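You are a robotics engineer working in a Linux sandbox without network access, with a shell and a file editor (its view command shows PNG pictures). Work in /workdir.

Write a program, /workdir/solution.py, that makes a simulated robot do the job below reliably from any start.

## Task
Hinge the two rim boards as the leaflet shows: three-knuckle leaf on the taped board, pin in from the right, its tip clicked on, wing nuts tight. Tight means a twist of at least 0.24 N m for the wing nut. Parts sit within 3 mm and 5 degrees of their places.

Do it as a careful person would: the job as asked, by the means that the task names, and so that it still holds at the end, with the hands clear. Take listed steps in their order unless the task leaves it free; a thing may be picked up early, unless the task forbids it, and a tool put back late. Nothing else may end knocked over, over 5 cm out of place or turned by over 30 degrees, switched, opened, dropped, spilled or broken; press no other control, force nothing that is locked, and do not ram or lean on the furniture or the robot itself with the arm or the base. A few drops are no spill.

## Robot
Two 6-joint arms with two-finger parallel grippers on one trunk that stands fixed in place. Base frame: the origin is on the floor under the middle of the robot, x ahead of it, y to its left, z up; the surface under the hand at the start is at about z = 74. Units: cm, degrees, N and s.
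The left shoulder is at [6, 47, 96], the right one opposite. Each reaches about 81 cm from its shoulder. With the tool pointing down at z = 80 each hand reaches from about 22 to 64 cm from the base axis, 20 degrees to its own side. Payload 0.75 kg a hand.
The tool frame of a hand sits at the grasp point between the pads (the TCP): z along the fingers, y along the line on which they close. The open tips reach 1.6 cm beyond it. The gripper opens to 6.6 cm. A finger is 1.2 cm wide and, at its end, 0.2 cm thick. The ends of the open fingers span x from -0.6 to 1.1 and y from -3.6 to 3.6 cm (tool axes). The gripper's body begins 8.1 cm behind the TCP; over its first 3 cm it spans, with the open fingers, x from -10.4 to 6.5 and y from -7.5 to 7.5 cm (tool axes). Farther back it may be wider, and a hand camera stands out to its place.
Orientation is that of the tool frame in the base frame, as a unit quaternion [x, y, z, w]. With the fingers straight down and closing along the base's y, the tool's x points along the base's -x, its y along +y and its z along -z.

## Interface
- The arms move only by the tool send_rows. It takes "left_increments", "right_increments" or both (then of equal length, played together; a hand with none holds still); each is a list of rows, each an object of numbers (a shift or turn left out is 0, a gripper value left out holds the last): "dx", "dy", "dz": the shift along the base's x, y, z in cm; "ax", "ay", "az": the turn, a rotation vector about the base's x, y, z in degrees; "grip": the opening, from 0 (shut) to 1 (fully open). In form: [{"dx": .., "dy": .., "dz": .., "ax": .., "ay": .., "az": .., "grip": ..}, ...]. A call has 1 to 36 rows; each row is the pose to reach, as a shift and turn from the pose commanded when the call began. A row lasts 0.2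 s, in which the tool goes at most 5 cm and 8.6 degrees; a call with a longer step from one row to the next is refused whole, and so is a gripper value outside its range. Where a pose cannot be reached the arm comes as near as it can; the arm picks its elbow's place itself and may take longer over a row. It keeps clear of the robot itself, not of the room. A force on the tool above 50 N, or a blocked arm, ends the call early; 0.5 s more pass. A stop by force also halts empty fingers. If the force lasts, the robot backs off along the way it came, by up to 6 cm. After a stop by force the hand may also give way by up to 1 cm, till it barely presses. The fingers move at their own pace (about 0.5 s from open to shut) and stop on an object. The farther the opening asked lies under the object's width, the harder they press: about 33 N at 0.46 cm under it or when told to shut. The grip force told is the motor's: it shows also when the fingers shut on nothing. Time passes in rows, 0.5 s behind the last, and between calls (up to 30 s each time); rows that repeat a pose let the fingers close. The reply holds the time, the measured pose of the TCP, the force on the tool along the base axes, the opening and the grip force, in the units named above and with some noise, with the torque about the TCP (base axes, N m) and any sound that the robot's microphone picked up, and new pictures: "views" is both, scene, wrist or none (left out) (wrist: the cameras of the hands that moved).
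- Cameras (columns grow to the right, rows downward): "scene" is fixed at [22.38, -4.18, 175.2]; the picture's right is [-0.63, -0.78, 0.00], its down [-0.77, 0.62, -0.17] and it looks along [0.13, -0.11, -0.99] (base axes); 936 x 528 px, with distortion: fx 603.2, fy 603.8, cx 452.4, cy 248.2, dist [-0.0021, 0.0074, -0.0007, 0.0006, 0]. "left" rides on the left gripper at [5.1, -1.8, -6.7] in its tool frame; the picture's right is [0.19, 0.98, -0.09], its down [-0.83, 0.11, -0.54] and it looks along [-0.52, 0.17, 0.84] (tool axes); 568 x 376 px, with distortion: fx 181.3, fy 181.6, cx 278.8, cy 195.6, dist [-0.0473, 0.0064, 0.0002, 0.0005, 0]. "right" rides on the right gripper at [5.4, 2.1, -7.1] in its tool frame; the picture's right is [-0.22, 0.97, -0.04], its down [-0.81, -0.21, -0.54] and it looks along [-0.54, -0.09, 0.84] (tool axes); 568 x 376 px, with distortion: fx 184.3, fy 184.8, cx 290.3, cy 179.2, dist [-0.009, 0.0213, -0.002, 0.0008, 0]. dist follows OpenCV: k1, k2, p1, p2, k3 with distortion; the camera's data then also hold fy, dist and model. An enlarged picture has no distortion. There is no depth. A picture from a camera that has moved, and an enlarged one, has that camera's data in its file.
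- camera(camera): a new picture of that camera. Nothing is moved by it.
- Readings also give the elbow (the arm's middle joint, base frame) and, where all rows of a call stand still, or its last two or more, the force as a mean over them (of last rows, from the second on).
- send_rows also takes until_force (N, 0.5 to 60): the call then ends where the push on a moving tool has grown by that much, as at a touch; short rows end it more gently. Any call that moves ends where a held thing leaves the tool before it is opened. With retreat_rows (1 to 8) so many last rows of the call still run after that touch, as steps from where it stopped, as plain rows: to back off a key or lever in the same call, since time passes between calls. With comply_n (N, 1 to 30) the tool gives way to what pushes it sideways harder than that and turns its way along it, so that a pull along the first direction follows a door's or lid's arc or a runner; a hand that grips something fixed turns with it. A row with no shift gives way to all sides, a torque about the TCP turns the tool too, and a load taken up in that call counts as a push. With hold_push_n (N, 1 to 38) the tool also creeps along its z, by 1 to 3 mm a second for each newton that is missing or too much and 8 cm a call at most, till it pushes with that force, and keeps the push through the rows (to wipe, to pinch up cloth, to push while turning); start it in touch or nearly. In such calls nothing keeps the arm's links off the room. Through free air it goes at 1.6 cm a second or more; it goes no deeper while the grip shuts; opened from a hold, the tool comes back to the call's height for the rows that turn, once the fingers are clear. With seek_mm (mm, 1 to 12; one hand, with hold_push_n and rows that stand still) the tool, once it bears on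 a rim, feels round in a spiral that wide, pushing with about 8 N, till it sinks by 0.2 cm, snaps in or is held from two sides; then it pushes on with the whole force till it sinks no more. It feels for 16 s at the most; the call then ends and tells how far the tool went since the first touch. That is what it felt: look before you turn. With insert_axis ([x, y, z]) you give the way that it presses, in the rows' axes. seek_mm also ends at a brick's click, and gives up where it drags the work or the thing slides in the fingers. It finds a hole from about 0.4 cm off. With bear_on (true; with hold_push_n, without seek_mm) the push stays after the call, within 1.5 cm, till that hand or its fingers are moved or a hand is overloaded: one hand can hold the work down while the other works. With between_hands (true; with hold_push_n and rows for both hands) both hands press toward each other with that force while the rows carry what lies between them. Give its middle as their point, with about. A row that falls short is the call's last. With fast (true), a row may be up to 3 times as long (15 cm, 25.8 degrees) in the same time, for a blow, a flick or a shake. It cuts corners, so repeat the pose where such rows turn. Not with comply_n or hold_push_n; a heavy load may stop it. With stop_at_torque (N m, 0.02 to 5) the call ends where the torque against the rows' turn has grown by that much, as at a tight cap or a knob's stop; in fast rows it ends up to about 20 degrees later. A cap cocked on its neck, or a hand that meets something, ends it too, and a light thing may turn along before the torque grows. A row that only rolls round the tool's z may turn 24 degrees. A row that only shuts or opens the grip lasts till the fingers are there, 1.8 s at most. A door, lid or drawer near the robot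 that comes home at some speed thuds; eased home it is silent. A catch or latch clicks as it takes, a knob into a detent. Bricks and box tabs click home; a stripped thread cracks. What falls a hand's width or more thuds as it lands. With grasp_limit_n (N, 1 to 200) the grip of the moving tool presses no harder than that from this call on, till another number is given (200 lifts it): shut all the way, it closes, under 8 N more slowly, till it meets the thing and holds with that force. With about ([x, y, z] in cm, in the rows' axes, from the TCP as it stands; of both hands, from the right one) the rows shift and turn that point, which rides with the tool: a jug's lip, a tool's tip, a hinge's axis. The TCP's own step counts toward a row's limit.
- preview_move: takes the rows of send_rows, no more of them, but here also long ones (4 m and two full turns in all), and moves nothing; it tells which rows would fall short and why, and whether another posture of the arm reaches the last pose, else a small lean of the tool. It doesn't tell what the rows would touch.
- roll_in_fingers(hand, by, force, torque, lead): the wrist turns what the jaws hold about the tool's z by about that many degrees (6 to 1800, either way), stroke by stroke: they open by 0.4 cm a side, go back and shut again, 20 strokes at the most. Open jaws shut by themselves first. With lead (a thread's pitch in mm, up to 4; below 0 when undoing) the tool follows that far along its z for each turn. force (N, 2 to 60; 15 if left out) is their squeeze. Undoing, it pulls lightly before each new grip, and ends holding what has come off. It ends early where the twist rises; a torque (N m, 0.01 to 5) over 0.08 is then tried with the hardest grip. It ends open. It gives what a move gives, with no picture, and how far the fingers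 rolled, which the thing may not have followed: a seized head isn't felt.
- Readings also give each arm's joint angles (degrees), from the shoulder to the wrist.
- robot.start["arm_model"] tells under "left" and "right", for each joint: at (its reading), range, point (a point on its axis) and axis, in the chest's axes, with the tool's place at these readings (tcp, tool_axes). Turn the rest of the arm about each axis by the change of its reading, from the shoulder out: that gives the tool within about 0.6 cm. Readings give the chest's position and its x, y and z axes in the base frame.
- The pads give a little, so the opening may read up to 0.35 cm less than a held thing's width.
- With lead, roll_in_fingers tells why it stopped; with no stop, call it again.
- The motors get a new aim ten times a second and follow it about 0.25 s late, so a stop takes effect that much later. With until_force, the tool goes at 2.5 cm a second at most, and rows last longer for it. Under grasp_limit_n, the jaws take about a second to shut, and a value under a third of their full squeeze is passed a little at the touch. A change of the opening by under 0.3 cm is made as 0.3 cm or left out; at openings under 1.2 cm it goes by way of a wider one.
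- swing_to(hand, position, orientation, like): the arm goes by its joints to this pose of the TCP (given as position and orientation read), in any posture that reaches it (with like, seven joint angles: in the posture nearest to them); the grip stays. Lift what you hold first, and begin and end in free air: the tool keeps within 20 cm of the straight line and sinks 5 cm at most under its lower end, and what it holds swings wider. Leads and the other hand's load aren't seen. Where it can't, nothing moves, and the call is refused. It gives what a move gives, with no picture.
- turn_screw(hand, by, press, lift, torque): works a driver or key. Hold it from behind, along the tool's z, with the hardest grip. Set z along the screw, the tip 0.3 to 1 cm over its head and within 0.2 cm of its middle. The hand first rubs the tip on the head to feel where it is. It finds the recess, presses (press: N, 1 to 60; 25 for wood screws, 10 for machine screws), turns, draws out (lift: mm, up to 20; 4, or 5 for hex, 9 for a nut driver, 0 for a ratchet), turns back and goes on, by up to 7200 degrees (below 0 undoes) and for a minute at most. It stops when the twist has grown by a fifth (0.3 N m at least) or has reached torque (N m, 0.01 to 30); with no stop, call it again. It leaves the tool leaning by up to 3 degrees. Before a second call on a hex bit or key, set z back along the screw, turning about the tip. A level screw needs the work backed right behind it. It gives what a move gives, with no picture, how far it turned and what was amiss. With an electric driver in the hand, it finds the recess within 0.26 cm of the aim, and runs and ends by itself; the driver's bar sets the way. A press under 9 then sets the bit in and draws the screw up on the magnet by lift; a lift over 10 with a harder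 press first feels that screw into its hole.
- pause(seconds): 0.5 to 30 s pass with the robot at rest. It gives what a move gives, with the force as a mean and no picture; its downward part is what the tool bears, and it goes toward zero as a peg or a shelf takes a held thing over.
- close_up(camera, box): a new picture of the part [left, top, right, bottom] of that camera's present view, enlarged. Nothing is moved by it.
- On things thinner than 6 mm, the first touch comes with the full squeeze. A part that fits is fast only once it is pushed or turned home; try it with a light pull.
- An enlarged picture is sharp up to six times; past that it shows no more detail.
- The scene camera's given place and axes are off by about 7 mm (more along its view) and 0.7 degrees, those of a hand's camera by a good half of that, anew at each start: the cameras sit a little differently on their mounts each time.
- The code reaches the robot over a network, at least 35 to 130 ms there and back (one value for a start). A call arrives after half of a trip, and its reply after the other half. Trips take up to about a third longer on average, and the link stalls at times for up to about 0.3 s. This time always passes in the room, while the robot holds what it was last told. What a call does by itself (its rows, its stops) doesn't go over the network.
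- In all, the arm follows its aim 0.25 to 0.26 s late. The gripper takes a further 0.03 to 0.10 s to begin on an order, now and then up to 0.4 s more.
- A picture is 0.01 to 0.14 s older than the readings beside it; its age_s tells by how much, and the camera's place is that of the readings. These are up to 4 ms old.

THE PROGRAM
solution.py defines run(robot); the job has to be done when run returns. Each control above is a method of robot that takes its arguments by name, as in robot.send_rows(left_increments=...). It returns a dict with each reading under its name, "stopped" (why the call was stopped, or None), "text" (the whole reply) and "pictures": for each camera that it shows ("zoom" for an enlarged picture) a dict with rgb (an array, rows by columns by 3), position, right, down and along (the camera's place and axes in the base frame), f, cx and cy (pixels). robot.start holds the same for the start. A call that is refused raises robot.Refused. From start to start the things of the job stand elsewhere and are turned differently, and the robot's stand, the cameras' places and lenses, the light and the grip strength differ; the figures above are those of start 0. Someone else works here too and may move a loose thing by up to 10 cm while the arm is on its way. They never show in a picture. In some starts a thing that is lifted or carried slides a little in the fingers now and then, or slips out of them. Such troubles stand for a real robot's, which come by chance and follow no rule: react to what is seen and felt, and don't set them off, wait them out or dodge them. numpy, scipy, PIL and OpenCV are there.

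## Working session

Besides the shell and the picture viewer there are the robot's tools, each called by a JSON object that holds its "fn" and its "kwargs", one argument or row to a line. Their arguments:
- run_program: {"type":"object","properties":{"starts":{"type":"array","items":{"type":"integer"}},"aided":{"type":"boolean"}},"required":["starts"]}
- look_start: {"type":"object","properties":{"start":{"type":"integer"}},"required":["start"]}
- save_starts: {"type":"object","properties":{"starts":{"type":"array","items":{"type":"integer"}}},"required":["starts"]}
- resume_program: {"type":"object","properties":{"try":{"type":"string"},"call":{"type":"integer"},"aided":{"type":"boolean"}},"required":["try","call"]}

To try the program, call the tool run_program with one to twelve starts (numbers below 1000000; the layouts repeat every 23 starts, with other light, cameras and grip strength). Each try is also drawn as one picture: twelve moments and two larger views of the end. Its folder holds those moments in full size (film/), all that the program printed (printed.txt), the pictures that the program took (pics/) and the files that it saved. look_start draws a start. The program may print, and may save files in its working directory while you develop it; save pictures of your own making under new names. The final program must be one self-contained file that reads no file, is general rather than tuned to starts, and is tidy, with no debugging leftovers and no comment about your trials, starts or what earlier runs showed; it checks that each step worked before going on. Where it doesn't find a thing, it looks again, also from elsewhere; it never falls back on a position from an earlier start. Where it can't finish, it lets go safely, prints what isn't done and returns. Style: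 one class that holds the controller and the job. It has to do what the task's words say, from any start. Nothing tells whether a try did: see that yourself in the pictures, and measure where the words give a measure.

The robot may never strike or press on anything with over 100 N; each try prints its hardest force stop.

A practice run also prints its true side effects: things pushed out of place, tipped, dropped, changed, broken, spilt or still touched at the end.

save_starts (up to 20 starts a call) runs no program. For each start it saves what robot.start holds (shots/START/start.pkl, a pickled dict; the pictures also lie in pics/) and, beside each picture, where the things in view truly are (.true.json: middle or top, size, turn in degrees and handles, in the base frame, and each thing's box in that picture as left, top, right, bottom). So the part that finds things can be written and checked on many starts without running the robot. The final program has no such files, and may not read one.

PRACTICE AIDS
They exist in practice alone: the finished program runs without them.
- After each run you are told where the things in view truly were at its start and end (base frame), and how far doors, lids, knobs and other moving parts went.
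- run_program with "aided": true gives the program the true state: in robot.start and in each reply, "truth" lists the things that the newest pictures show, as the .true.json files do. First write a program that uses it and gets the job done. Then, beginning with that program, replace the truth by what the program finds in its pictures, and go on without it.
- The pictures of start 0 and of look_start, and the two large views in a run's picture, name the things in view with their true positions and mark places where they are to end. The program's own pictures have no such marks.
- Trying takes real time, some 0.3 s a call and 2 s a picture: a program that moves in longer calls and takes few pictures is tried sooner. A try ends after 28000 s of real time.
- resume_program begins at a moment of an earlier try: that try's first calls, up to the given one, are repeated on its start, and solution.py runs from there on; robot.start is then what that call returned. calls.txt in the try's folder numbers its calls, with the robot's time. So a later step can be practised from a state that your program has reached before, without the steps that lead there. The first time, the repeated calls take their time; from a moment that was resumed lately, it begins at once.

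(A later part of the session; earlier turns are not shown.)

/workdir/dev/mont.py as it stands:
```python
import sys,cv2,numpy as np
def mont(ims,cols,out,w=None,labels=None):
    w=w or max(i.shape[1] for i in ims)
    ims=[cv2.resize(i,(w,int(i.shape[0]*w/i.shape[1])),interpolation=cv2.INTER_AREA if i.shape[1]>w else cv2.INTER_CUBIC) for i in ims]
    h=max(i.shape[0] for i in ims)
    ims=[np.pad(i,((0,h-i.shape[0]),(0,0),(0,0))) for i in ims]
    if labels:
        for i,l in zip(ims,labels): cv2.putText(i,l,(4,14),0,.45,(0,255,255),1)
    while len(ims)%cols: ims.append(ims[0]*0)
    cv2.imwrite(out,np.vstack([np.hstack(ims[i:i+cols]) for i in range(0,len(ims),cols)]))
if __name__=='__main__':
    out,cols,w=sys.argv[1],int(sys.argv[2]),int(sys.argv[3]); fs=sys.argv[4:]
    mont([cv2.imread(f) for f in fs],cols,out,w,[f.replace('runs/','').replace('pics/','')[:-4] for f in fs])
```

```bash
cd /workdir && cat src/55_locate.py src/60_plan.py src/70_handle.py src/90_job.py
```

```text
    # ------------------------------------------------------------ looking at the hinge

    def locate(self, arm, part, spots, spread, guesses=None):
        """Refit the boards or a part on them to pictures round (spot, radius) pairs."""
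        shape = self.shapes[part.kind]
        others = [(other.kind, other.pose) for other in self.fitted if other.pose is not part.pose]
        others += [(hand.load.kind, self.load_pose(hand)) for hand in self.arms if hand.load]
        extent = norm(np.ptp(corners_of(shape), axis=0))
        shots = [(self.photo(arm, spot, radius), int(150 * max(extent / radius, 1.5)))
                 for spot, radius in spots]
        for view, _ in shots:
            view.blockers += [(self.shapes[kind], inv(view.pose) @ pose, 0.04) for kind, pose in others]
        fits = []
        for guess in guesses or [part.pose]:
            items = [(view, shape, lambda x, back=inv(view.pose): back @ nudged(guess, x), count)
                     for view, count in shots]
            change, _, support = fit_edges(items, spread, (16, 10, 6, 4, 4, 4))
            fits.append((nudged(guess, change), support.max()))
        pose, support = max(fits, key=lambda fit: fit[1]); log('locate', part.kind, gap(part.pose, pose), support); [show(i[0], [(shape, pose)], 'loc') for i in items]  # DEV
        return max(fits, key=lambda fit: fit[1])

    def locate_board(self, arm, *spots):
        board = SimpleNamespace(kind="board", pose=self.board)
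        return self.locate(arm, board, [(self.board[:3, 3], 13), *spots], (0.15, 0.15, 0.1, 0.3, 0.3, 0.5))[0]

    def axis_end(self, leaf, side):
        """The left (1) or right (-1) end of a leaf's hinge axis, z pointing into the knuckles."""
        return leaf @ shift(0, side * HINGE_END * self.size, AXIS_HEIGHT * self.size) @ turn(x=90 * side)

    def sight_hinge(self, arm, side):
        leaf = self.fitted[0]
        spots = [(self.middle("leaf3", leaf.pose), 6), (self.axis_end(leaf.pose, side)[:3, 3], 2.5)]
        end = self.axis_end(self.locate(arm, leaf, spots, (0.15, 0.15, 0.1, 0.3, 0.3, 1))[0], side)
        end[:3, :3] = self.axis_end(self.board, side)[:3, :3]
        return end

    def cap_seat(self, part):
        return self.axis_end(self.fitted[0].pose, 1 if part.kind == "tip" else -1)

    def standoff(self, part):
        """How far the pin's head or its tip stands out from the knuckles."""
        return -(inv(self.cap_seat(part)) @ part.pose)[2, 3]

    def locate_cap(self, arm, part):
        """Find the pin's head or its tip on the hinge's axis; False if it is not seen."""
        end, last = self.cap_seat(part), self.standoff(part)
        guesses = [end @ shift(z=-out) for out in np.arange(max(0, last - 1.6), abs(last) + 2.1, 0.2)]
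        pose, support = self.locate(
            arm, SimpleNamespace(kind="tip", pose=part.pose), [(apply(end, (0, 0, -1.3 - last)), 3)],
            (0.15, 0.2, 0.08, 2, 2, 3), guesses)
        if support > 0.5:
            part.pose = pose
        return support > 0.5

    def check_pin(self, arm, end):
        """Measure the held pin with both cameras: its own hand sees little of its far point."""
        helper, pose = self.other(arm), self.load_pose(arm)
        spot = apply(pose, (0, 0, PIN_LENGTH * self.size - 1.5))
        poses, costs, rays = self.viewpoints(helper, spot, (13, 18, 25))
        centres, radii = arm_balls(arm.shoulder, self.joints(arm))
        hand = apply(poses, np.vstack(hand_points(OPEN)))
        costs[(norm(hand[:, :, None] - centres, axis=3) - radii).min(axis=(1, 2)) < 4] = np.inf
        lengths = norm(rays, axis=1)
        costs += (6 * rays[:, 2] + 3 * np.abs(rays @ end[:3, 2])) / lengths + lengths / 12
        if np.isfinite(costs.min()) and self.travel(helper, poses[costs.argmin()], grip=OPEN):
            offset = (end - self.sight_hinge(helper, -1))[:3, 3]
            views = [self.photo(arm, self.middle("pin", pose), 6.5), self.photo(helper, spot, 3.5)]
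            views[1].pose = shift(*offset) @ views[1].pose
            fits = [self.refit(views, self.shapes["pin"], nudged(pose, np.r_[0, 0, 0, dip * self.tool(arm)[:3, 1]]),
                               [0.05] * 3 + [2] * 3) for dip in np.arange(-9, 9.1, 1.5)]
            seen, _, support = max(fits, key=lambda fit: fit[2])
            log('pin check', support, offset, rays[costs.argmin()], gap(pose, seen)); [show(v, [(self.shapes['pin'], seen)], 'pin') for v in views]  # DEV
            if support > 0.5:
                arm.load.hold = inv(self.tool(arm)) @ seen
        self.park(helper)

    def locate_nut(self, arm, nut):
        """Find how a nut on its stud is turned; gives its height over the boards, if it is there."""
        guesses = [nut.pose @ turn(z=yaw) for yaw in range(0, 180, 15)]
        pose, support = self.locate(arm, nut, [(self.middle("nut", nut.pose), 2.6)],
                                    (0.15, 0.15, 0.2, 2, 2, 10), guesses)
        if support < 0.4 or norm((pose - nut.pose)[:2, 3]) > 0.5 or angle(pose[:3, 2], UP) > 10:
            return None
        nut.pose = shift(*pose[:2, 3], nut.pose[2, 3]) @ turn(z=heading(pose[:, 0]))
        return pose[2, 3] - self.board[2, 3]

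    # ------------------------------------------------------------ planning

    def pose_costs(self, arm, poses, widths, away, stretch=0.0):
        """How awkward tool poses are, if the hand comes from away; infinite if impossible."""
        costs = np.full(poses.shape[:-2], np.inf)
        live = poses[..., 2, 2] < -0.3
        poses, widths = poses[live], np.broadcast_to(widths, live.shape)[live]
        q, q_away = (inverse(arm.shoulder, shift(*offset) @ poses) - arm.errors[:6]
                     for offset in ((0, 0, 0), away))
        room = np.minimum(joint_room(q), joint_room(q_away)) + stretch
        reached = (room > 0) & (np.abs(q - q_away).max(axis=1) < 70)
        live[live] = reached
        poses = poses[reached]
        fingers, body = (apply(poses, points) for points in hand_points(widths[reached]))
        touch = (fingers[..., 2] - lookup(self.heights, fingers)).min(axis=1)
        clear = (body[..., 2] - lookup(self.ceiling, body)).min(axis=1)
        costs[live] = np.where((touch > -0.06) & (clear > 0), 8 / (room[reached] + 3)
                               + 0.5 / (np.abs(clear) + 0.5) + 2 * (1 + poses[:, 2, 2]), np.inf)
        return costs

    def grip_costs(self, kind, places, away, margin):
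        """For each place of a part, arm and grip: the least cost, and which spin has it."""
        grips = grips_for(kind, self.size)
        poses = places[:, None, None] @ spins(kind)[:, None] @ grips.poses
        widths = np.minimum(grips.widths + margin, OPEN)
        costs = np.stack([self.pose_costs(arm, poses, widths, away) for arm in self.arms], axis=1)
        return costs.min(axis=2) + grips.costs / 2, costs.argmin(axis=2)

    def stops(self, part):
        """Free places where a part can be put down to be taken anew."""
        x, y, _ = np.moveaxis(apply(inv(self.board), GRID), 2, 0)
        free = (self.heights < self.table + 0.1) & (x > -21) & (x < 8) & (y > -23) & (y < 26)
        room = cv2.distanceTransform(np.uint8(free), cv2.DIST_L2, 5) * CELL
        spots = []
        for wish in ((34, 0), (36, -14), (36, 14), (30, -24), (44, -20), (40, 0), (42, 20)):
            merit = np.minimum(room, 6) - 0.25 * norm(GRID[..., :2] - wish, axis=2) - 99 * (room < 2.6)
            for spot in spots:
                merit -= 99 * (norm(GRID[..., :2] - spot[:2], axis=2) < 4)
            if merit.max() > -50:
                spots.append(GRID.reshape(-1, 3)[merit.argmax()] + UP * self.table)
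        if part.kind.startswith("leaf"):
            spots.append(apply(part.pose, (2.2 * self.size, 0, 0)))
        places = np.array([shift(*spot) @ turn(z=yaw) @ stance for spot in spots
                           for stance in stances(part.kind, self.size)[:1 + (part.kind == "nut")]
                           for yaw in range(0, 360, 15)]).reshape(-1, 4, 4)
        if part.kind == "nut":
            places = np.vstack([places, [self.board @ shift(-8 * self.size, y) @ turn(z=yaw)
                                         for y in (-3, 3) for yaw in range(0, 360, 15)]])
        corners = corners_of(self.shapes[part.kind])
        hull = box(*np.linspace(corners.min(axis=0), corners.max(axis=0), 7).T)
        points = apply(places, hull)
        under = lookup(grown(self.heights, 0.6), points).max(axis=1)
        return places[under < np.maximum(points[..., 2].min(axis=1), self.table) + 0.5]

    def plan(self, part, seats, away, penalty, doubt):
        """The first move of the cheapest way to a seat, directly or by putting the part down.

        doubt is how much chance may add to a grip's cost, so that one that failed gives way.
        """
        kind, grips = part.kind, grips_for(part.kind, self.size)
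        (here,), (spin,) = self.grip_costs(kind, part.pose[None], 3 * UP, 0.7)
        here += self.random.uniform(0, doubt, here.shape)
        if kind == "nut" and part.rolled:
            here += 25 * (1 + (part.pose @ grips.poses)[:, 2, 2])
        final = self.grip_costs(kind, seats, away, 0.4)[0].min(axis=0)
        final += [[penalty(arm, grip) for grip in grips.poses] for arm in self.arms]
        total, drops = (here + final)[None], [None]
        if total.min() > REGRIP:
            stops = self.stops(part)
            retake = self.grip_costs(kind, stops, 3 * UP, 1.4)[0]
            rocks = (0, -10, 10, -20, 20, -28, 28) if kind in ("nut", "tip") else (0,)
            drops = np.array([stops @ turn(y=rock) for rock in rocks])
            lowest = apply(drops, corners_of(self.shapes[kind]))[..., 2].min(axis=-1)
            drops[..., 2, 3] += lowest[0] - lowest
            leave = np.array([self.grip_costs(kind, places, 3 * UP, 1.4)[0] + REGRIP + (rock / 20) ** 2
                              for places, rock in zip(drops, rocks)])
            rest = final
            for _ in range(3):
                onward = leave + (retake + rest).min(axis=(1, 2))[:, None, None]
                rest = np.minimum(final, onward.min(axis=(0, 1), initial=np.inf))
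            total = np.concatenate([total, here + onward.reshape(-1, *here.shape)])
            drops = [None, *drops.reshape(-1, 4, 4)]
        stop, hand, grip = np.unravel_index(total.argmin(), total.shape)
        move = SimpleNamespace(cost=total.min(), arm=self.arms[hand], width=grips.widths[grip],
                               grip=spins(kind)[spin[hand, grip]] @ grips.poses[grip], stop=None)
        if stop:
            places = drops[stop] @ spins(kind)
            opening = min(move.width + 1.4, OPEN)
            move.stop = places[self.pose_costs(move.arm, places @ move.grip, opening, 3 * UP).argmin()]
        return move

    # ------------------------------------------------------------ taking and putting down

    def load_pose(self, arm):
        return self.tool(arm) @ arm.load.hold

    def holding(self, arm):
        return abs(self.width(arm) - arm.load.width) < 0.35

    def rise(self, arm, height=3.0, **options):
        self.glide(arm, shift(z=height) @ self.tool(arm), 0.25, **options)

    def lower(self, arm, goal, point=FINGER_END, within=0.08, depth=0.0):
        """Come straight down to a pose, slowly at the last; gives how far above it the tool is."""
        if not self.glide(arm, shift(z=0.8) @ goal, 0.15):
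            return np.inf
        return self.sink(arm, apply(goal, point), point, within, depth)

    def check_load(self, arm):
        """Measure how the load sits in the fingers; False if it is not there."""
        load = arm.load
        shape = self.shapes[load.kind]
        if not self.holding(arm):
            return False
        extent = norm(np.ptp(corners_of(shape), axis=0)) / 2
        pose = self.load_pose(arm)
        view = self.photo(arm, self.middle(load.kind, pose), extent + 0.3)
        pivot = self.tool(arm) @ shift(*FINGER_END - 0.3 * UP)
        best = (pose, None, 0)
        rolls = (0, 18, -18) if load.kind == "nut" else (0,)
        for slid, turned, roll in product((0, 0.25, -0.25), (0, 7, -7, 15, -15), rolls):
            guess = pivot @ shift(z=slid) @ turn(y=turned) @ inv(pivot) @ pose @ turn(z=roll)
            best = max(best, self.refit([view], shape, guess, [0.1] * 3 + [3] * 3,
                                        (24, 16, 10, 6, 4, 4, 4)), key=lambda fit: fit[2])
            if best[2] > 0.7:
                break
        log('load', load.kind, self.width(arm), best[2], gap(load.hold, inv(self.tool(arm)) @ best[0])); show(view, [(shape, best[0])], 'load')  # DEV
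        if best[2] > 0.4:
            load.hold = inv(self.tool(arm)) @ best[0]
        return best[2] > 0.4

    def pick(self, move, part):
        """Take a part and lift it; False if it has moved, or is not held as planned."""
        arm, before = move.arm, part.pose
        self.park(self.other(arm))
        if not self.travel(arm, shift(z=3) @ part.pose @ move.grip, grip=OPEN):
            return False
        if not self.sight(arm, part, 0.8) and not hasattr(part, "looked_again"):
            part.looked_again = True
            return False
        if norm(gap(before, part.pose) / ([1] * 3 + [15] * 3)) > 1:
            return False
        goal = part.pose @ move.grip
        self.grip(arm, min(move.width + 1.0, OPEN))
        if self.lower(arm, goal, depth=0.6 * (part.kind == "nut" and part.rolled)) > 0.35:
            log('NOTE pick blocked')  # DEV
            self.rise(arm)
            return False
        log('at grip', gap(goal @ shift(*FINGER_END), self.tool(arm) @ shift(*FINGER_END)))  # DEV
        self.grip(arm, 0)
        hold = inv(self.tool(arm)) @ part.pose
        hold[1, 3] -= apply(hold @ move.grip, FINGER_END)[1]
        arm.load = SimpleNamespace(kind=part.kind, hold=hold, width=move.width - 0.1)
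        if self.holding(arm):
            self.rise(arm)
            if self.check_load(arm):
                self.forget(part)
                return True
            if self.width(arm) > 0.12:
                self.glide(arm, shift(z=0.3) @ goal, 0.1)
        log('LOST AT PICK', self.width(arm), move.width)  # DEV
        self.let_go(arm, min(move.width + 1.0, OPEN) - self.width(arm))
        self.rise(arm)
        return False

    def let_go(self, arm, margin=1.0):
        """Open the fingers gently; the part as it was held last."""
        part = SimpleNamespace(kind=arm.load.kind, pose=self.load_pose(arm), score=1)
        width, arm.load = self.width(arm), None
        self.grip(arm, width + 0.1)
        self.grip(arm, width + margin)
        return part

    def put_down(self, arm, stop, goal):
        """Set the load on a stop with the tool at a goal; failing that, on whatever is under it."""
        if stop is not None and self.travel(arm, shift(z=3) @ goal):
            corners = corners_of(self.shapes[arm.load.kind])
            low, level = (apply(pose, corners)[:, 2].min() for pose in (goal @ arm.load.hold, stop))
            self.lower(arm, shift(z=max(level - low, 0)) @ goal, within=0.4, depth=0.1)
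            log('at drop', gap(stop, self.load_pose(arm)))  # DEV
        elif self.width(arm) > 0.12:
            self.creep(arm, self.tool(arm)[:3, 3] - 15 * UP, np.zeros(3), -UP, 15, 0.25, 0.8)
        self.loose.insert(0, self.let_go(arm, 1.3))
        self.rise(arm)
        self.chart()

    def fetch(self, kind, seats, away, penalty):
        """Get a part into a hand, held so that it can go to one of the seats; gives the arm."""
        setbacks = 0
        for _ in range(20):
            part = self.find(kind)
            middle = self.middle(kind, part.pose)
            arms = sorted(self.arms, key=lambda arm: norm(middle - arm.shoulder) + 12 * arm.parked)
            if not any(self.look_at(arm, middle, 8) and self.sight(arm, part, 1.5) for arm in arms):
                log('GHOST', kind, middle)  # DEV
                self.ghosts.append((kind, middle))
                self.forget(part)
                self.survey()
                continue
            for leeway in (0, 1, 2.5):
                self.chart(part, leeway)
                move = self.plan(part, seats, away, penalty, setbacks)
                if np.isfinite(move.cost):
                    break
            log('plan', kind, move.cost, move.arm.name, move.width, angle((part.pose @ move.grip)[:3, 2], -UP), None if move.stop is None else (move.stop[:3, 3], round(angle(move.stop[:3, 2], UP)), round(angle((move.stop @ move.grip)[:3, 2], -UP))))  # DEV
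            if np.isinf(move.cost):
                self.forget(part)
                self.loose.append(part)
                self.survey()
            elif not self.pick(move, part):
                setbacks += 1
            elif move.stop is None:
                return move.arm
            else:
                self.put_down(move.arm, move.stop, move.stop @ move.grip)
        raise RuntimeError(f"the {NAMES[kind]} could not be picked up")

    def present(self, arm, seats, away):
        """Carry the load to the seat that suits the arm best, stopping short by away."""
        self.chart()
        poses = shift(z=0.15) @ seats[:, None] @ spins(arm.load.kind) @ inv(arm.load.hold)
        costs = self.pose_costs(arm, poses, self.width(arm), away, 2.5)
        return np.isfinite(costs.min()) and self.travel(
            arm, shift(*away) @ poses.reshape(-1, 4, 4)[costs.argmin()])

    def aligned(self, arm, seat):
        """The tool pose that brings a round load to a seat with the least turn."""
        pose = self.load_pose(arm)
        pose = turn(*np.degrees(np.cross(pose[:3, 2], seat[:3, 2]))) @ pose
        pose[:3, 3] = seat[:3, 3]
        return pose @ inv(arm.load.hold)

    def unload(self, arm):
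        """Put what the hand may still hold down on a free place."""
        if arm.load and self.width(arm) > 0.12:
            self.chart()
            stops = self.stops(SimpleNamespace(kind=arm.load.kind, pose=self.load_pose(arm)))
            stops = (stops[:, None] @ spins(arm.load.kind)).reshape(-1, 4, 4)
            goals = shift(z=0.2) @ stops @ inv(arm.load.hold)
            costs = self.pose_costs(arm, goals, self.width(arm) + 1.3, 3 * UP)
            if np.isfinite(costs).any():
                self.put_down(arm, stops[costs.argmin()], goals[costs.argmin()])
            else:
                self.put_down(arm, None, None)
        arm.load = None

    def deliver(self, kind, seats, away, offer, penalty):
        """Fetch a part and offer it to one of its seats until it goes on; gives the arm."""
        seats = np.array(seats)
        for _ in range(6):
            arm = self.fetch(kind, seats, away, penalty)
            for _ in range(4):
                if not (self.present(arm, seats, away) and self.check_load(arm)):
                    break
                if offer(arm):
                    return arm
                log('OFFER FAILED', kind)  # DEV
            log('UNLOAD', kind, self.width(arm))  # DEV
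            self.unload(arm)
            if self.width(arm) < 0.12:
                self.survey()
        raise RuntimeError(f"the {NAMES[kind]} does not go on")

    # ------------------------------------------------------------ the whole job

    def agenda(self):
        """The steps in the leaflet's order; each gives True once it is seen to be done."""
        steps = [("three-knuckle leaf on the taped board", lambda: self.fit_leaf("leaf3")),
                 ("two-knuckle leaf on the other board", lambda: self.fit_leaf("leaf2")),
                 ("pin in from the right", self.fit_pin), ("tip clicked on", self.fit_tip)]
        for (row, x), (hand, y) in product((("far", STUD_X), ("near", -STUD_X)),
                                           (("left", STUD_Y), ("right", -STUD_Y))):
            steps.append((f"{row} {hand} wing nut tight", lambda x=x, y=y: self.fit_nut(x, y)))
        return steps

    def prepare(self):
        self.find_board()
        self.calibrate()
        self.align_scene()
        self.survey()

    def assemble(self):
        for name, step in self.agenda()[len(self.fitted):]:
            if not any(step() for _ in range(4)):
                raise RuntimeError(f"four attempts failed at: {name}")
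            self.done += 1
            checkpoint(f's{self.done}')  # DEV

    def run(self):
        try:
            if self.table is None:  # DEV
                self.prepare(); checkpoint('s0')  # DEV
            self.assemble()
        except (RuntimeError, self.robot.Refused) as error:
            traceback.print_exc(file=sys.stdout)  # DEV
            print(f"Stopped: {error}.")
            print("Not done:", "; ".join(name for name, _ in self.agenda()[self.done:]))
        for arm in self.arms:
            try:
                self.unload(arm)
                self.park(arm)
            except (RuntimeError, self.robot.Refused) as error:
                print(f"The {arm.name} hand could not be taken clear: {error}.")
```

```bash
cd /workdir && cat src/80_fit.py dev/wrap.py dev/lib.py
```

```text
    # ------------------------------------------------------------ the leaves

    def offer_leaf(self, arm, place, rest):
        """Lower the held leaf over its two studs; True if both have entered their holes."""
        top = STUD_HEIGHT * self.size
        holes = self.size * box([STUD_X], (-STUD_Y, STUD_Y), [0])
        board = self.locate_board(arm)
        goal = board @ place @ inv(arm.load.hold)
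        point = apply(arm.load.hold, holes.mean(axis=0))
        self.lower(arm, shift(z=top) @ goal, point, 0.055, 0.3)
        self.creep(arm, apply(goal, point) + rest * UP, point, -UP, top)
        if self.check_load(arm):
            if apply(inv(board) @ self.load_pose(arm), holes)[:, 2].max() < top - 0.2:
                return True
        self.rise(arm, 2)
        return False

    def fit_leaf(self, kind):
        """The two-knuckle leaf is let go above its seat, where the fingers meet the other one."""
        place, rest = (turn(), 0.1) if kind == "leaf3" else (turn(z=180), 0.5 * self.size)
        seat = self.board @ place
        arm = self.deliver(kind, [shift(z=rest + 0.1) @ seat], (3.1 - rest) * UP,
                           lambda arm: self.offer_leaf(arm, place, rest),
                           lambda arm, grip: 1.5 * (grip[0, 0] > 0.5))
        leaf = self.let_go(arm, 0.6)
        self.rise(arm)
        self.grip(arm, OPEN)
        leaf.pose, support = self.locate(arm, leaf, [(self.middle(kind, seat), 6)],
                                         (0.15, 0.15, 0.15, 3, 3, 2), [seat, leaf.pose])
        if support > 0.45 and norm(gap(seat, leaf.pose) / [0.5, 0.5, 0.35, 4, 4, 4]) < 1:
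            self.fitted.append(leaf)
            return True
        self.loose.insert(0, leaf)
        return False

    # ------------------------------------------------------------ the pin and its tip

    def offer_pin(self, arm):
        """Feed the held pin into the knuckles; it is drawn back if it does not get half way."""
        length = PIN_LENGTH * self.size
        end = self.sight_hinge(arm, -1)
        mouth, way = end[:3, 3], end[:3, 2]
        self.check_pin(arm, end)
        goal, point = self.aligned(arm, end), apply(arm.load.hold, (0, 0, length))
        for lead in (2.4, 0.9):
            self.glide(arm, shift(*-(length + lead) * way) @ goal, 0.1)
        if self.creep(arm, mouth + way, point, way, give=0.8) < 0.4:
            for aside in ((0, 0), (0, 0.1), (0, -0.1), (0.12, 0), (-0.12, 0)):
                short = self.creep(arm, apply(end, (*aside, length)), point, way, 4, 0.35, 1.3)
                log('pin short', short)  # DEV
                if short < 5 or not self.holding(arm):
                    return True
                self.creep(arm, mouth + (length - short - 0.6) * way, point, -way, 1, 0.3, 2)
            self.creep(arm, mouth, point, -way, 1, 0.4, 2.5)
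        self.glide(arm, shift(*-(length + 2.4) * way) @ goal, 0.1)
        return False

    def fit_pin(self):
        """Put the pin in from the right, and push its head home with the fingers if need be."""
        seat = self.axis_end(self.board, -1)
        away = UP - (PIN_LENGTH * self.size + 2.4) * seat[:3, 2]
        arm = self.deliver("pin", [shift(z=-0.3) @ seat], away, self.offer_pin, lambda arm, grip:
                           6 * (arm is self.left) + 2 * (grip[2, 0] > 0) + 2 * abs(grip[2, 2] - 0.4))
        pin = self.let_go(arm, 0.6)
        self.rise(arm)
        self.grip(arm, OPEN)
        for _ in range(4):
            if not self.locate_cap(arm, pin):
                break
            log('standoff', self.standoff(pin))  # DEV
            if self.standoff(pin) < 0.4:
                self.fitted.append(pin)
                return True
            arm = self.right
            self.park(self.left)
            self.bear_on(arm, pin, 1.3)
            self.withdraw(arm)
        self.loose.insert(0, pin)
        return False

    def offer_tip(self, arm):
        """Slip the held tip over the pin's point; a free right hand backs the pin's head."""
        if arm is self.left and self.right.bearing is None:
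            self.bear_on(self.right, self.fitted[2])
        end = self.sight_hinge(arm, 1)
        mouth, way = end[:3, 3], end[:3, 2]
        goal = self.aligned(arm, end)
        for lead in (3.2, 2.2):
            self.glide(arm, shift(*-lead * way) @ goal, 0.1)
        short = self.creep(arm, mouth - 0.1 * way, arm.load.hold[:3, 3], way, give=0.9)
        log('tip short', short)  # DEV
        if short < 0.8 * self.size and self.width(arm) > 0.12:
            return True
        self.glide(arm, shift(*-3.2 * way) @ goal, 0.1)
        return False

    def bear_on(self, arm, part, give=0.55):
        """Bring the shut fingers up against the outer end of the pin's head or of its tip."""
        poses, costs = push_poses()
        end = self.cap_seat(part) @ shift(z=-CAP_LENGTH * self.size)
        ready = end @ shift(z=-0.8) @ poses
        own_side = arm.side * apply(inv(self.board) @ ready, hand_points(0)[1])[..., 1]
        self.chart(without=part)
        costs = costs + self.pose_costs(arm, shift(z=-0.15) @ ready, 0, 3 * UP)
        costs[own_side.min(axis=1) < 2] = np.inf
        if np.isinf(costs.min()):
            raise RuntimeError(f"the {arm.name} hand does not reach the end of the pin")
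        push = poses[costs.argmin()]
        log('bear', arm.name, costs.min(), inv(push)[:3, 3], inv(push)[:3, 2])  # DEV
        self.chart()
        self.travel(arm, shift(z=3) @ ready[costs.argmin()], grip=OPEN)
        lead = 0.7 if self.locate_cap(arm, part) else 2.2
        x, y, out = apply(inv(end) @ part.pose, (0, 0, -CAP_LENGTH * self.size))
        arm.bearing = inv(push)[:3, 3]
        self.grip(arm, 0)
        self.lower(arm, end @ shift(x, y, out - lead) @ push, arm.bearing, 0.1)
        short = self.creep(arm, apply(end, (x, y, 0.15)), arm.bearing, end[:3, 2], give=give)
        part.pose = self.cap_seat(part) @ shift(z=min(0, 0.15 - short))

    def withdraw(self, arm):
        """Take a hand that bears on an end of the pin away from it."""
        if arm.bearing is not None:
            arm.bearing = None
            self.glide(arm, shift(*0.6 * arm.side * self.board[:3, 1]) @ self.tool(arm), 0.1)
            self.rise(arm)
            self.grip(arm, OPEN)

    def squeeze(self):
        """Press head and tip together between the hands, ever harder; True once they snap."""
        across = self.board[:3, 1]
        ways = np.array([-arm.side * across for arm in self.arms])
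        gains = []
        for arm in self.arms:
            self.take_aim(arm)
            slopes = jacobian(arm.shoulder, self.joints(arm) + arm.errors[:6], arm.bearing)
            gains.append(np.degrees(slopes[:3]) / 100 / STIFFNESS)

        def places():
            return np.array([apply(self.tool(arm), arm.bearing) for arm in self.arms])

        def press(forces, rows):
            paths = [np.linspace(arm.aim, arm.aim + force @ gain, rows + 1)[1:]
                     for arm, force, gain in zip(self.arms, forces, gains)]
            return self.play(list(zip(self.arms, paths)))

        start, total, self.heard = places(), 0 * ways, ""
        for _ in range(20):
            drift = places() - start
            log('squeeze', total @ across, *drift @ self.board[:3, :3], *[(np.array(self.state[h + '_force']) @ self.board[:3, :3]).round() for h in HANDS])  # DEV
            drift -= np.outer(drift @ across, across)
            left, right = (-way @ self.state[hand + "_force"] for hand, way in zip(HANDS, ways))
            if "snap" in self.heard or norm(drift, axis=1).max() > 0.6 or max(left, right) > 42:
                break
            more = 2 * ways * [[1], [right < left + 5]] - 8 * drift
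            total += more
            if not press(more, 2):
                return "snap" in self.heard
        press(-total, 10)
        return "snap" in self.heard

    def fit_tip(self):
        seat, pin = self.axis_end(self.board, 1), self.fitted[2]
        arm = self.deliver("tip", [shift(z=-0.25) @ seat], UP - 3.2 * seat[:3, 2], self.offer_tip,
                           lambda arm, grip: 6 if arm is self.right else 30 * max(0, 0.45 - grip[2, 2]))
        snapped = False
        if arm is self.left:
            arm.bearing = arm.load.hold[:3, 3]
            snapped = self.squeeze()
            arm.bearing = None
        tip = self.let_go(arm, 0.6)
        self.rise(arm)
        self.grip(arm, OPEN)
        self.withdraw(self.right)
        self.fitted.append(tip)
        for _ in range(6):
            if snapped or not self.locate_cap(arm, tip):
                break
            self.park(self.right)
            self.bear_on(self.left, tip)
            self.bear_on(self.right, pin)
            snapped, arm = self.squeeze(), self.left
            self.withdraw(self.left)
            self.withdraw(self.right)
            if self.locate_cap(self.left, tip) and self.locate_cap(self.right, pin):
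                log('ends', norm((tip.pose - pin.pose)[:3, 3]) - 2 * HINGE_END * self.size)  # DEV
                snapped |= norm((tip.pose - pin.pose)[:3, 3]) < 2 * HINGE_END * self.size + 0.15
        if not snapped:
            self.loose.insert(0, self.fitted.pop())
        return snapped

    # ------------------------------------------------------------ the wing nuts

    def offer_nut(self, arm, stud):
        """Set the held nut on a stud and start its thread; True if it then bears a pull.

        The hand turns about the line from its wrist to the nut, so the arm's big joints rest.
        """
        top = self.locate_board(arm, (apply(self.board, stud), 2.5)) @ shift(*stud)
        point, goal = arm.load.hold[:3, 3], self.aligned(arm, top)
        line = (point + HAND * UP) / norm(point + HAND * UP)
        sweep = min(400 / np.clip(angle(goal[:3, 2], -UP), 10, 25),
                    2 * (175 - abs(self.solve(arm, goal)[5])))

        def swivel(degrees):
            return shift(*point) @ turn(*degrees * line) @ shift(*-point)

        self.lower(arm, goal @ swivel(-sweep / 2), point, 0.055, 0.4)
        log('nut on', (self.load_pose(arm) - top)[:3, 3], self.state[arm.name + '_force'])  # DEV
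        self.take_aim(arm)
        start = forward(arm.shoulder, arm.aim)
        self.play([(arm, [inverse(arm.shoulder, start @ swivel(by)) for by in np.linspace(0, sweep, 12)])])
        rest = apply(self.tool(arm), point)
        self.follow(arm, [self.joints(arm) - 0.7 * SHOULDER], 0.1)
        log('nut pull', sweep, rest - top[:3, 3], apply(self.tool(arm), point)[2] - rest[2], self.state[arm.name + '_force'])  # DEV
        if not self.holding(arm) or apply(self.tool(arm), point)[2] < rest[2] + 0.17:
            self.follow(arm, [self.joints(arm)])
            return True
        self.rise(arm, 1.5)
        return False

    def fork_for(self, nut):
        """The arm that comes most upright over a nut, and its tool's pose about the nut's seat."""
        for tilt, arm in product(range(0, 37, 2), sorted(self.arms, key=lambda arm: arm.parked)):
            height = 1.05 * self.size + 0.009 * tilt
            pose = pointing(height * UP, heading(nut.pose[:3, 3] - arm.shoulder), tilt) @ shift(z=-1.07)
            poses = np.array([shift(*nut.pose[:3, 3] + lift * UP) @ pose for lift in (-1, 2)])
            if joint_room(inverse(arm.shoulder, poses) - arm.errors[:6]).min() > 4 + 4 * arm.parked:
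                log('fork', arm.name, tilt)  # DEV
                return arm, pose
        raise RuntimeError("a wing nut is out of reach for turning")

    def roll(self, arm, to, rate=22, **options):
        """Turn the wrist alone, by at most rate degrees a row; False if it meets resistance."""
        for _ in range(4):
            self.take_aim(arm)
            by = to - arm.aim[5]
            path = list(np.linspace(arm.aim, arm.aim + by * ROLL, int(abs(by) / rate) + 2)[1:])
            if self.play([(arm, path + path[-1:])], **options):
                return True
            if "left the tool" not in self.state["text"]:
                break
        return False

    def twist(self, arm):
        """Turn the wrist on in small steps; True once the nut withstands the full twist."""
        self.take_aim(arm)
        for _ in range(24):
            if arm.aim[5] > JOINT_HIGH[5] or not self.roll(arm, arm.aim[5] + 1.6):
                break
            torque = -self.tool(arm)[:3, 2] @ self.state[arm.name + "_torque"]
            log('  twist', self.joints(arm)[5], arm.aim[5] - self.joints(arm)[5], torque)  # DEV
            if torque > TIGHT:
                return True
        return False

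    def drive_nut(self, nut):
        """Run a started nut down by half turns, with the fingers astride it; True when tight."""
        arm, pose = self.fork_for(nut)
        seated, bias = self.board[2, 3] + PLATE * self.size, np.zeros(3)
        wide, snug = FORK_WIDE * self.size, FORK_SNUG * self.size

        def move(*lifts):
            spots = [nut.pose[:3, 3] + lift * UP for lift in lifts]
            route = np.array([self.solve(arm, shift(*spot + bias) @ pose) for spot in spots])
            route[:, 5] = self.joints(arm)[5]
            self.follow(arm, route, 0.15, grip=wide)
            return spots[-1] + (pose - self.tool(arm))[:3, 3]

        self.park(self.other(arm))
        self.travel(arm, shift(*nut.pose[:3, 3] + 2.4 * UP) @ pose, grip=OPEN)
        smooth, total = False, 0
        for stroke in range(30):
            if (not smooth or stroke % 4 == 1) and self.locate_nut(arm, nut) is None:
                self.grip(arm, OPEN)
                if self.locate_nut(arm, nut) is None:
                    return False
            wings = self.joints(arm)[5] + heading(nut.pose[:3, 1] @ self.tool(arm)[:3, :3])
            start = wrapped(wings + 75, 180) - 75
            self.roll(arm, start, grip=wide)
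            miss = move(1.4, 1, 0.6, 0.3, 0)
            smooth, tight = miss[2] > -0.45, False
            if smooth:
                bias = (bias + 0.6 * miss).clip(-0.3, 0.3)
                free = (nut.pose[2, 3] - seated - 0.17) / PITCH * 360 > 158 - start - FORK_PLAY
                smooth = self.roll(arm, 158, 15 if free else 3, stop_at_torque=0.25, grip=snug)
                tight, smooth = not smooth and self.twist(arm), smooth and free
                turned = max(0, self.joints(arm)[5] - start - FORK_PLAY)
                total += turned; log('stroke', stroke, smooth, round(start), round(total), miss, nut.pose[2, 3] - seated, -self.tool(arm)[:3, 2] @ self.state[arm.name + "_torque"])  # DEV
                nut.pose = nut.pose @ turn(z=-turned)
                nut.pose[2, 3] = max(seated, nut.pose[2, 3] - PITCH * turned / 360)
                self.roll(arm, start + turned, grip=wide)
            move(0.7, 1.4, 2)
            if tight:
                height = self.locate_nut(arm, nut)
                log('tight at', height)  # DEV
                if height is not None and height < PLATE * self.size + 0.3:
                    return True
        raise RuntimeError("a wing nut does not run down its stud")

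    def fit_nut(self, x, y):
        stud = self.size * np.array([x, y, STUD_HEIGHT])
        seats = [self.board @ shift(*stud) @ turn(z=yaw) for yaw in range(0, 360, 15)]
        arm = self.deliver("nut", seats, 2 * UP, lambda arm: self.offer_nut(arm, stud),
                           lambda arm, grip: np.interp(angle(grip[:3, 2], -UP), (20, 41), (0, 4), right=np.inf))
        nut = self.let_go(arm)
        nut.pose = shift(*apply(self.board, stud)) @ turn(z=heading(nut.pose[:, 0]))
        self.rise(arm)
        self.fitted.append(nut)
        self.chart()
        if self.drive_nut(nut):
            return True
        self.fitted.pop()
        self.survey()
        return False


# ======== development wrapper
import pickle, sys, time, os, traceback, copy
np.set_printoptions(precision=2,suppress=True,linewidth=200)
class Rec:
    def __init__(s,robot,n=0):
        s._r=robot; s.start=robot.start; s.Refused=robot.Refused; s.n=n; s.calls=[]
    def __getattr__(s,name):
        def f(**kw):
            try: o=getattr(s._r,name)(**kw)
            except s.Refused as e: print('  REFUSED',name,e); raise
            s.n+=1; s.calls.append((s.n,name,kw,{k:v for k,v in o.items() if k!='pictures'}))
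            if o.get('truth'): s.truth=o['truth']
            ex=[l for l in o['text'].split('\n') if not l.startswith(('left_','right_','chest','t:','left joints','right joints','taken','stops so far')) and 'times; it has' not in l and 'mean' not in l]
            if ex: print(f'  #{s.n}',ex)
            return o
        return f
def log(*a): print(f'#{JOB.robot.n}',*[round(float(x),3) if isinstance(x,(float,np.floating)) else x for x in a])
_photo=StageHinge.photo
def photo(self,arm,target,radius):
    v=_photo(self,arm,target,radius); v.n=self.robot.n; v.cam=arm.name if arm else 'scene'
    os.makedirs('v',exist_ok=True)
    pickle.dump(dict(vars(v),rgb=cv2.imencode('.jpg',v.rgb.astype('u1'),[1,97,cv2.IMWRITE_JPEG_SAMPLING_FACTOR,cv2.IMWRITE_JPEG_SAMPLING_FACTOR_444])[1],tools=[self.tool(a) for a in self.arms],widths=[self.width(a) for a in self.arms],board=self.board,size=self.size),open(f'v/{v.n:04d}.pkl','wb'))
    return v
StageHinge.photo=photo
def show(view,items,tag=''):
    im=np.clip(view.rgb[:,:,::-1]*1.25,0,255).astype('u1').copy()
    for sh,T in items:
        T=inv(view.pose)@T; p,_=outline(view,sh,T,500)
        for u in project(view,apply(T,p)): im[int(round(u[1])),int(round(u[0]))]=(0,255,0)
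    os.makedirs('o',exist_ok=True); cv2.imwrite(f'o/{view.n:04d}_{tag}.jpg',im)
def checkpoint(tag):
    d={k:v for k,v in vars(JOB).items() if k!='robot'}
    pickle.dump((JOB.robot.n,d),open(f'ck_{tag}.pkl','wb')); log('CHECKPOINT',tag,'t',JOB.state['t'],'real',round(time.time()-T0))
def begin(robot,resume=None):
    global JOB,T0
    T0=time.time(); sys.stdout=open('out.txt','w',buffering=1)
    if resume:
        n,d=pickle.load(open('/workdir/runs/'+resume,'rb')); JOB=StageHinge.__new__(StageHinge); vars(JOB).update(d); JOB.robot=Rec(robot,n); JOB.resize(JOB.size)
    else: JOB=StageHinge(Rec(robot))
    return JOB
def upgrade(j):
    j.table=j.board[2,3]-3.7*j.size; j.loose,j.fitted,j.ghosts=[],[],[]; j.bare=np.zeros(GRID.shape[:2],bool); j.heights=j.ceiling=np.full(GRID.shape[:2],85.0,np.float32)
def tr(name,near):
    c=[t for t in JOB.robot.truth if name in t['name']] if isinstance(JOB.robot.truth,list) else JOB.robot.truth
    t=min(c,key=lambda t:norm(np.array(t['centre'])-near)) if c else None
    return t and (t['centre'],t['yaw'],t['tilt'],t['foot_top_z'])
def st(a,tag=''):
    j=JOB; T=inv(j.board)@j.tool(a); log(tag,'tool',T[:3,3],'load',apply(T,a.load.hold[:3,3]) if a.load else '','F',np.array(j.state[a.name+'_force']),np.array(j.state[a.name+'_torque']),'w',j.width(a))
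_play=StageHinge.play
def play(self,moves,grip=None,**o):
    r=_play(self,moves,grip,**o)
    with open('lags.txt','a') as f:
        for a,_ in moves:
            if a.aim is not None: print(self.robot.n,a.side,*a.aim,*self.joints(a),*self.state[a.name+'_force'],*self.state[a.name+'_torque'],file=f)
    return r
StageHinge.play=play
def go(robot,ck=None):
    j=begin(robot,ck)
    if ck and 'ck_cal' in ck: upgrade(j)
    j.heard=''; j.random=getattr(j,'random',np.random.default_rng(0)); j.done=len(j.fitted)
    for a in j.arms: a.bearing=None
    try:
        if ck and 'ck_cal' in ck: j.align_scene(); j.survey(); checkpoint('s0')
        j.run()
    except Exception: traceback.print_exc(file=sys.stdout)
    log('END',j.done,'t',j.state['t'],'real',round(time.time()-T0))
import glob,pickle,sys,time
open('/tmp/all.py','w').write(''.join(open(_f).read() for _f in sorted(glob.glob('/workdir/src/*.py')))); exec(compile(open('/tmp/all.py').read(),'/tmp/all.py','exec'))
from mont import mont
np.set_printoptions(precision=2,suppress=True,linewidth=200)
def draw(view,items,gain=1.3,n=500):
    im=np.clip(view.rgb[:,:,::-1]*gain,0,255).astype('u1').copy()
    for sh,T in items:
        p,_=outline(view,sh,T,n)
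        for u in project(view,apply(T,p)): im[int(round(u[1])),int(round(u[0]))]=(0,255,0)
    return im
def zooms(run): 
    L=pickle.load(open(f'/workdir/runs/{run}/log.pkl','rb')); return L[0],[o for o in L if 'zoom' in o.get('pictures',{})]
def scale(s): return np.diag([s,s,s,1.])
def reading(o,h):
    T=np.eye(4); T[:3,3]=o[h+'_position']; T[:3,:3]=Rotation.from_quat(o[h+'_orientation']).as_matrix(); return T
def fit_shape(bodies,th0,sth,items,spread,reaches):
    """bodies(th)->(list of vertex arrays, marks); items (view, place(x), idx, count)"""
    n=len(th0); sp=np.r_[sth,spread]; x=np.zeros(len(sp))
    for reach in reaches:
        th=th0+x[:n]*sth; b,m=bodies(th); sh=make_shape(1,b,m); allv=lambda t:np.vstack(sum(map(list,bodies(t)),[]))
        Vx=allv(th); dV=np.array([(allv(th+1e-3*sth*e)-Vx)/1e-3 for e in np.eye(n)])
        E=[];k=0
        for bb in b:
            s=ConvexHull(bb).simplices+k; E+=[s[:,:2],s[:,1:],s[:,::2]]; k+=len(bb)
        for mm in m: E.append(np.c_[np.arange(len(mm)-1),np.arange(1,len(mm))]+k); k+=len(mm)
        E=np.unique(np.sort(np.vstack(E)),axis=0); A=Vx[E[:,0]]; D=Vx[E[:,1]]-A
        Js,Os,Ss=[],[],[]
        for v,place,idx,count in items:
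            xs=x[n:]*spread; T=place(xs); P,N=outline(v,sh,T,count)
            if len(P)<3: continue
            t=np.clip(((P[:,None]-A)*D).sum(2)/(D*D).sum(1),0,1); e=norm(P[:,None]-A-t[...,None]*D,axis=2).argmin(1); t=t[np.arange(len(P)),e][:,None]
            px=project(v,apply(T,P)); J=np.zeros((len(P),len(x)))
            for j in range(n): J[:,j]=((project(v,apply(T,P+1e-3*(dV[j][E[e,0]]*(1-t)+dV[j][E[e,1]]*t)))-px)*N).sum(1)/1e-3
            for j in idx:
                y=xs.copy(); y[j]+=1e-3*spread[j]; J[:,n+j]=((project(v,apply(place(y),P))-px)*N).sum(1)/1e-3
            o,s=edges_across(v,px,N,int(reach)+3); Js.append(J);Os.append(o);Ss.append(s)
        J,O,S=map(np.vstack,(Js,Os,Ss)); r=np.arange(len(J)); step=0*x
        for w in reach*np.array([.7,.5,.4,.33]):
            vo=S/(1+((O-(J@step)[:,None])/w)**2)**2; b=vo.argmax(1); W=vo[r,b]/(1+.3*reach)**2
            H=J.T@(W[:,None]*J)+np.eye(len(x)); step=np.linalg.solve(H,J.T@(W*O[r,b])-x)
        x+=step
    return th0+x[:n]*sth,np.sqrt(np.diag(inv(H)))[:n]*sth,x[n:]*spread

def load(f):
    d=pickle.load(open(f,'rb')); d['rgb']=np.float32(cv2.imdecode(d['rgb'],1)); return SimpleNamespace(**d)
def truth(start):
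    T={};N={'three':'leaf3','two-k':'leaf2','ball-':'pin','pin t':'tip','wing ':'nut'}
    for l in open('/workdir/dev/all.txt').read().split('-- ')[1+start%23].split('\n')[1:]:
        l=l.strip()
        if l[:5] in N: T.setdefault(N[l[:5]],[]).append(np.array(l.split('|')[0].split()[-3:],float))
    return T
def job(run,tag='cal'):
    n,d=pickle.load(open(f'/workdir/runs/{run}/ck_{tag}.pkl','rb')); j=StageHinge.__new__(StageHinge); vars(j).update(d); j.resize(j.size); j.random=np.random.default_rng(0); return j
def log(*a): print(*a)
def show(*a): pass
```

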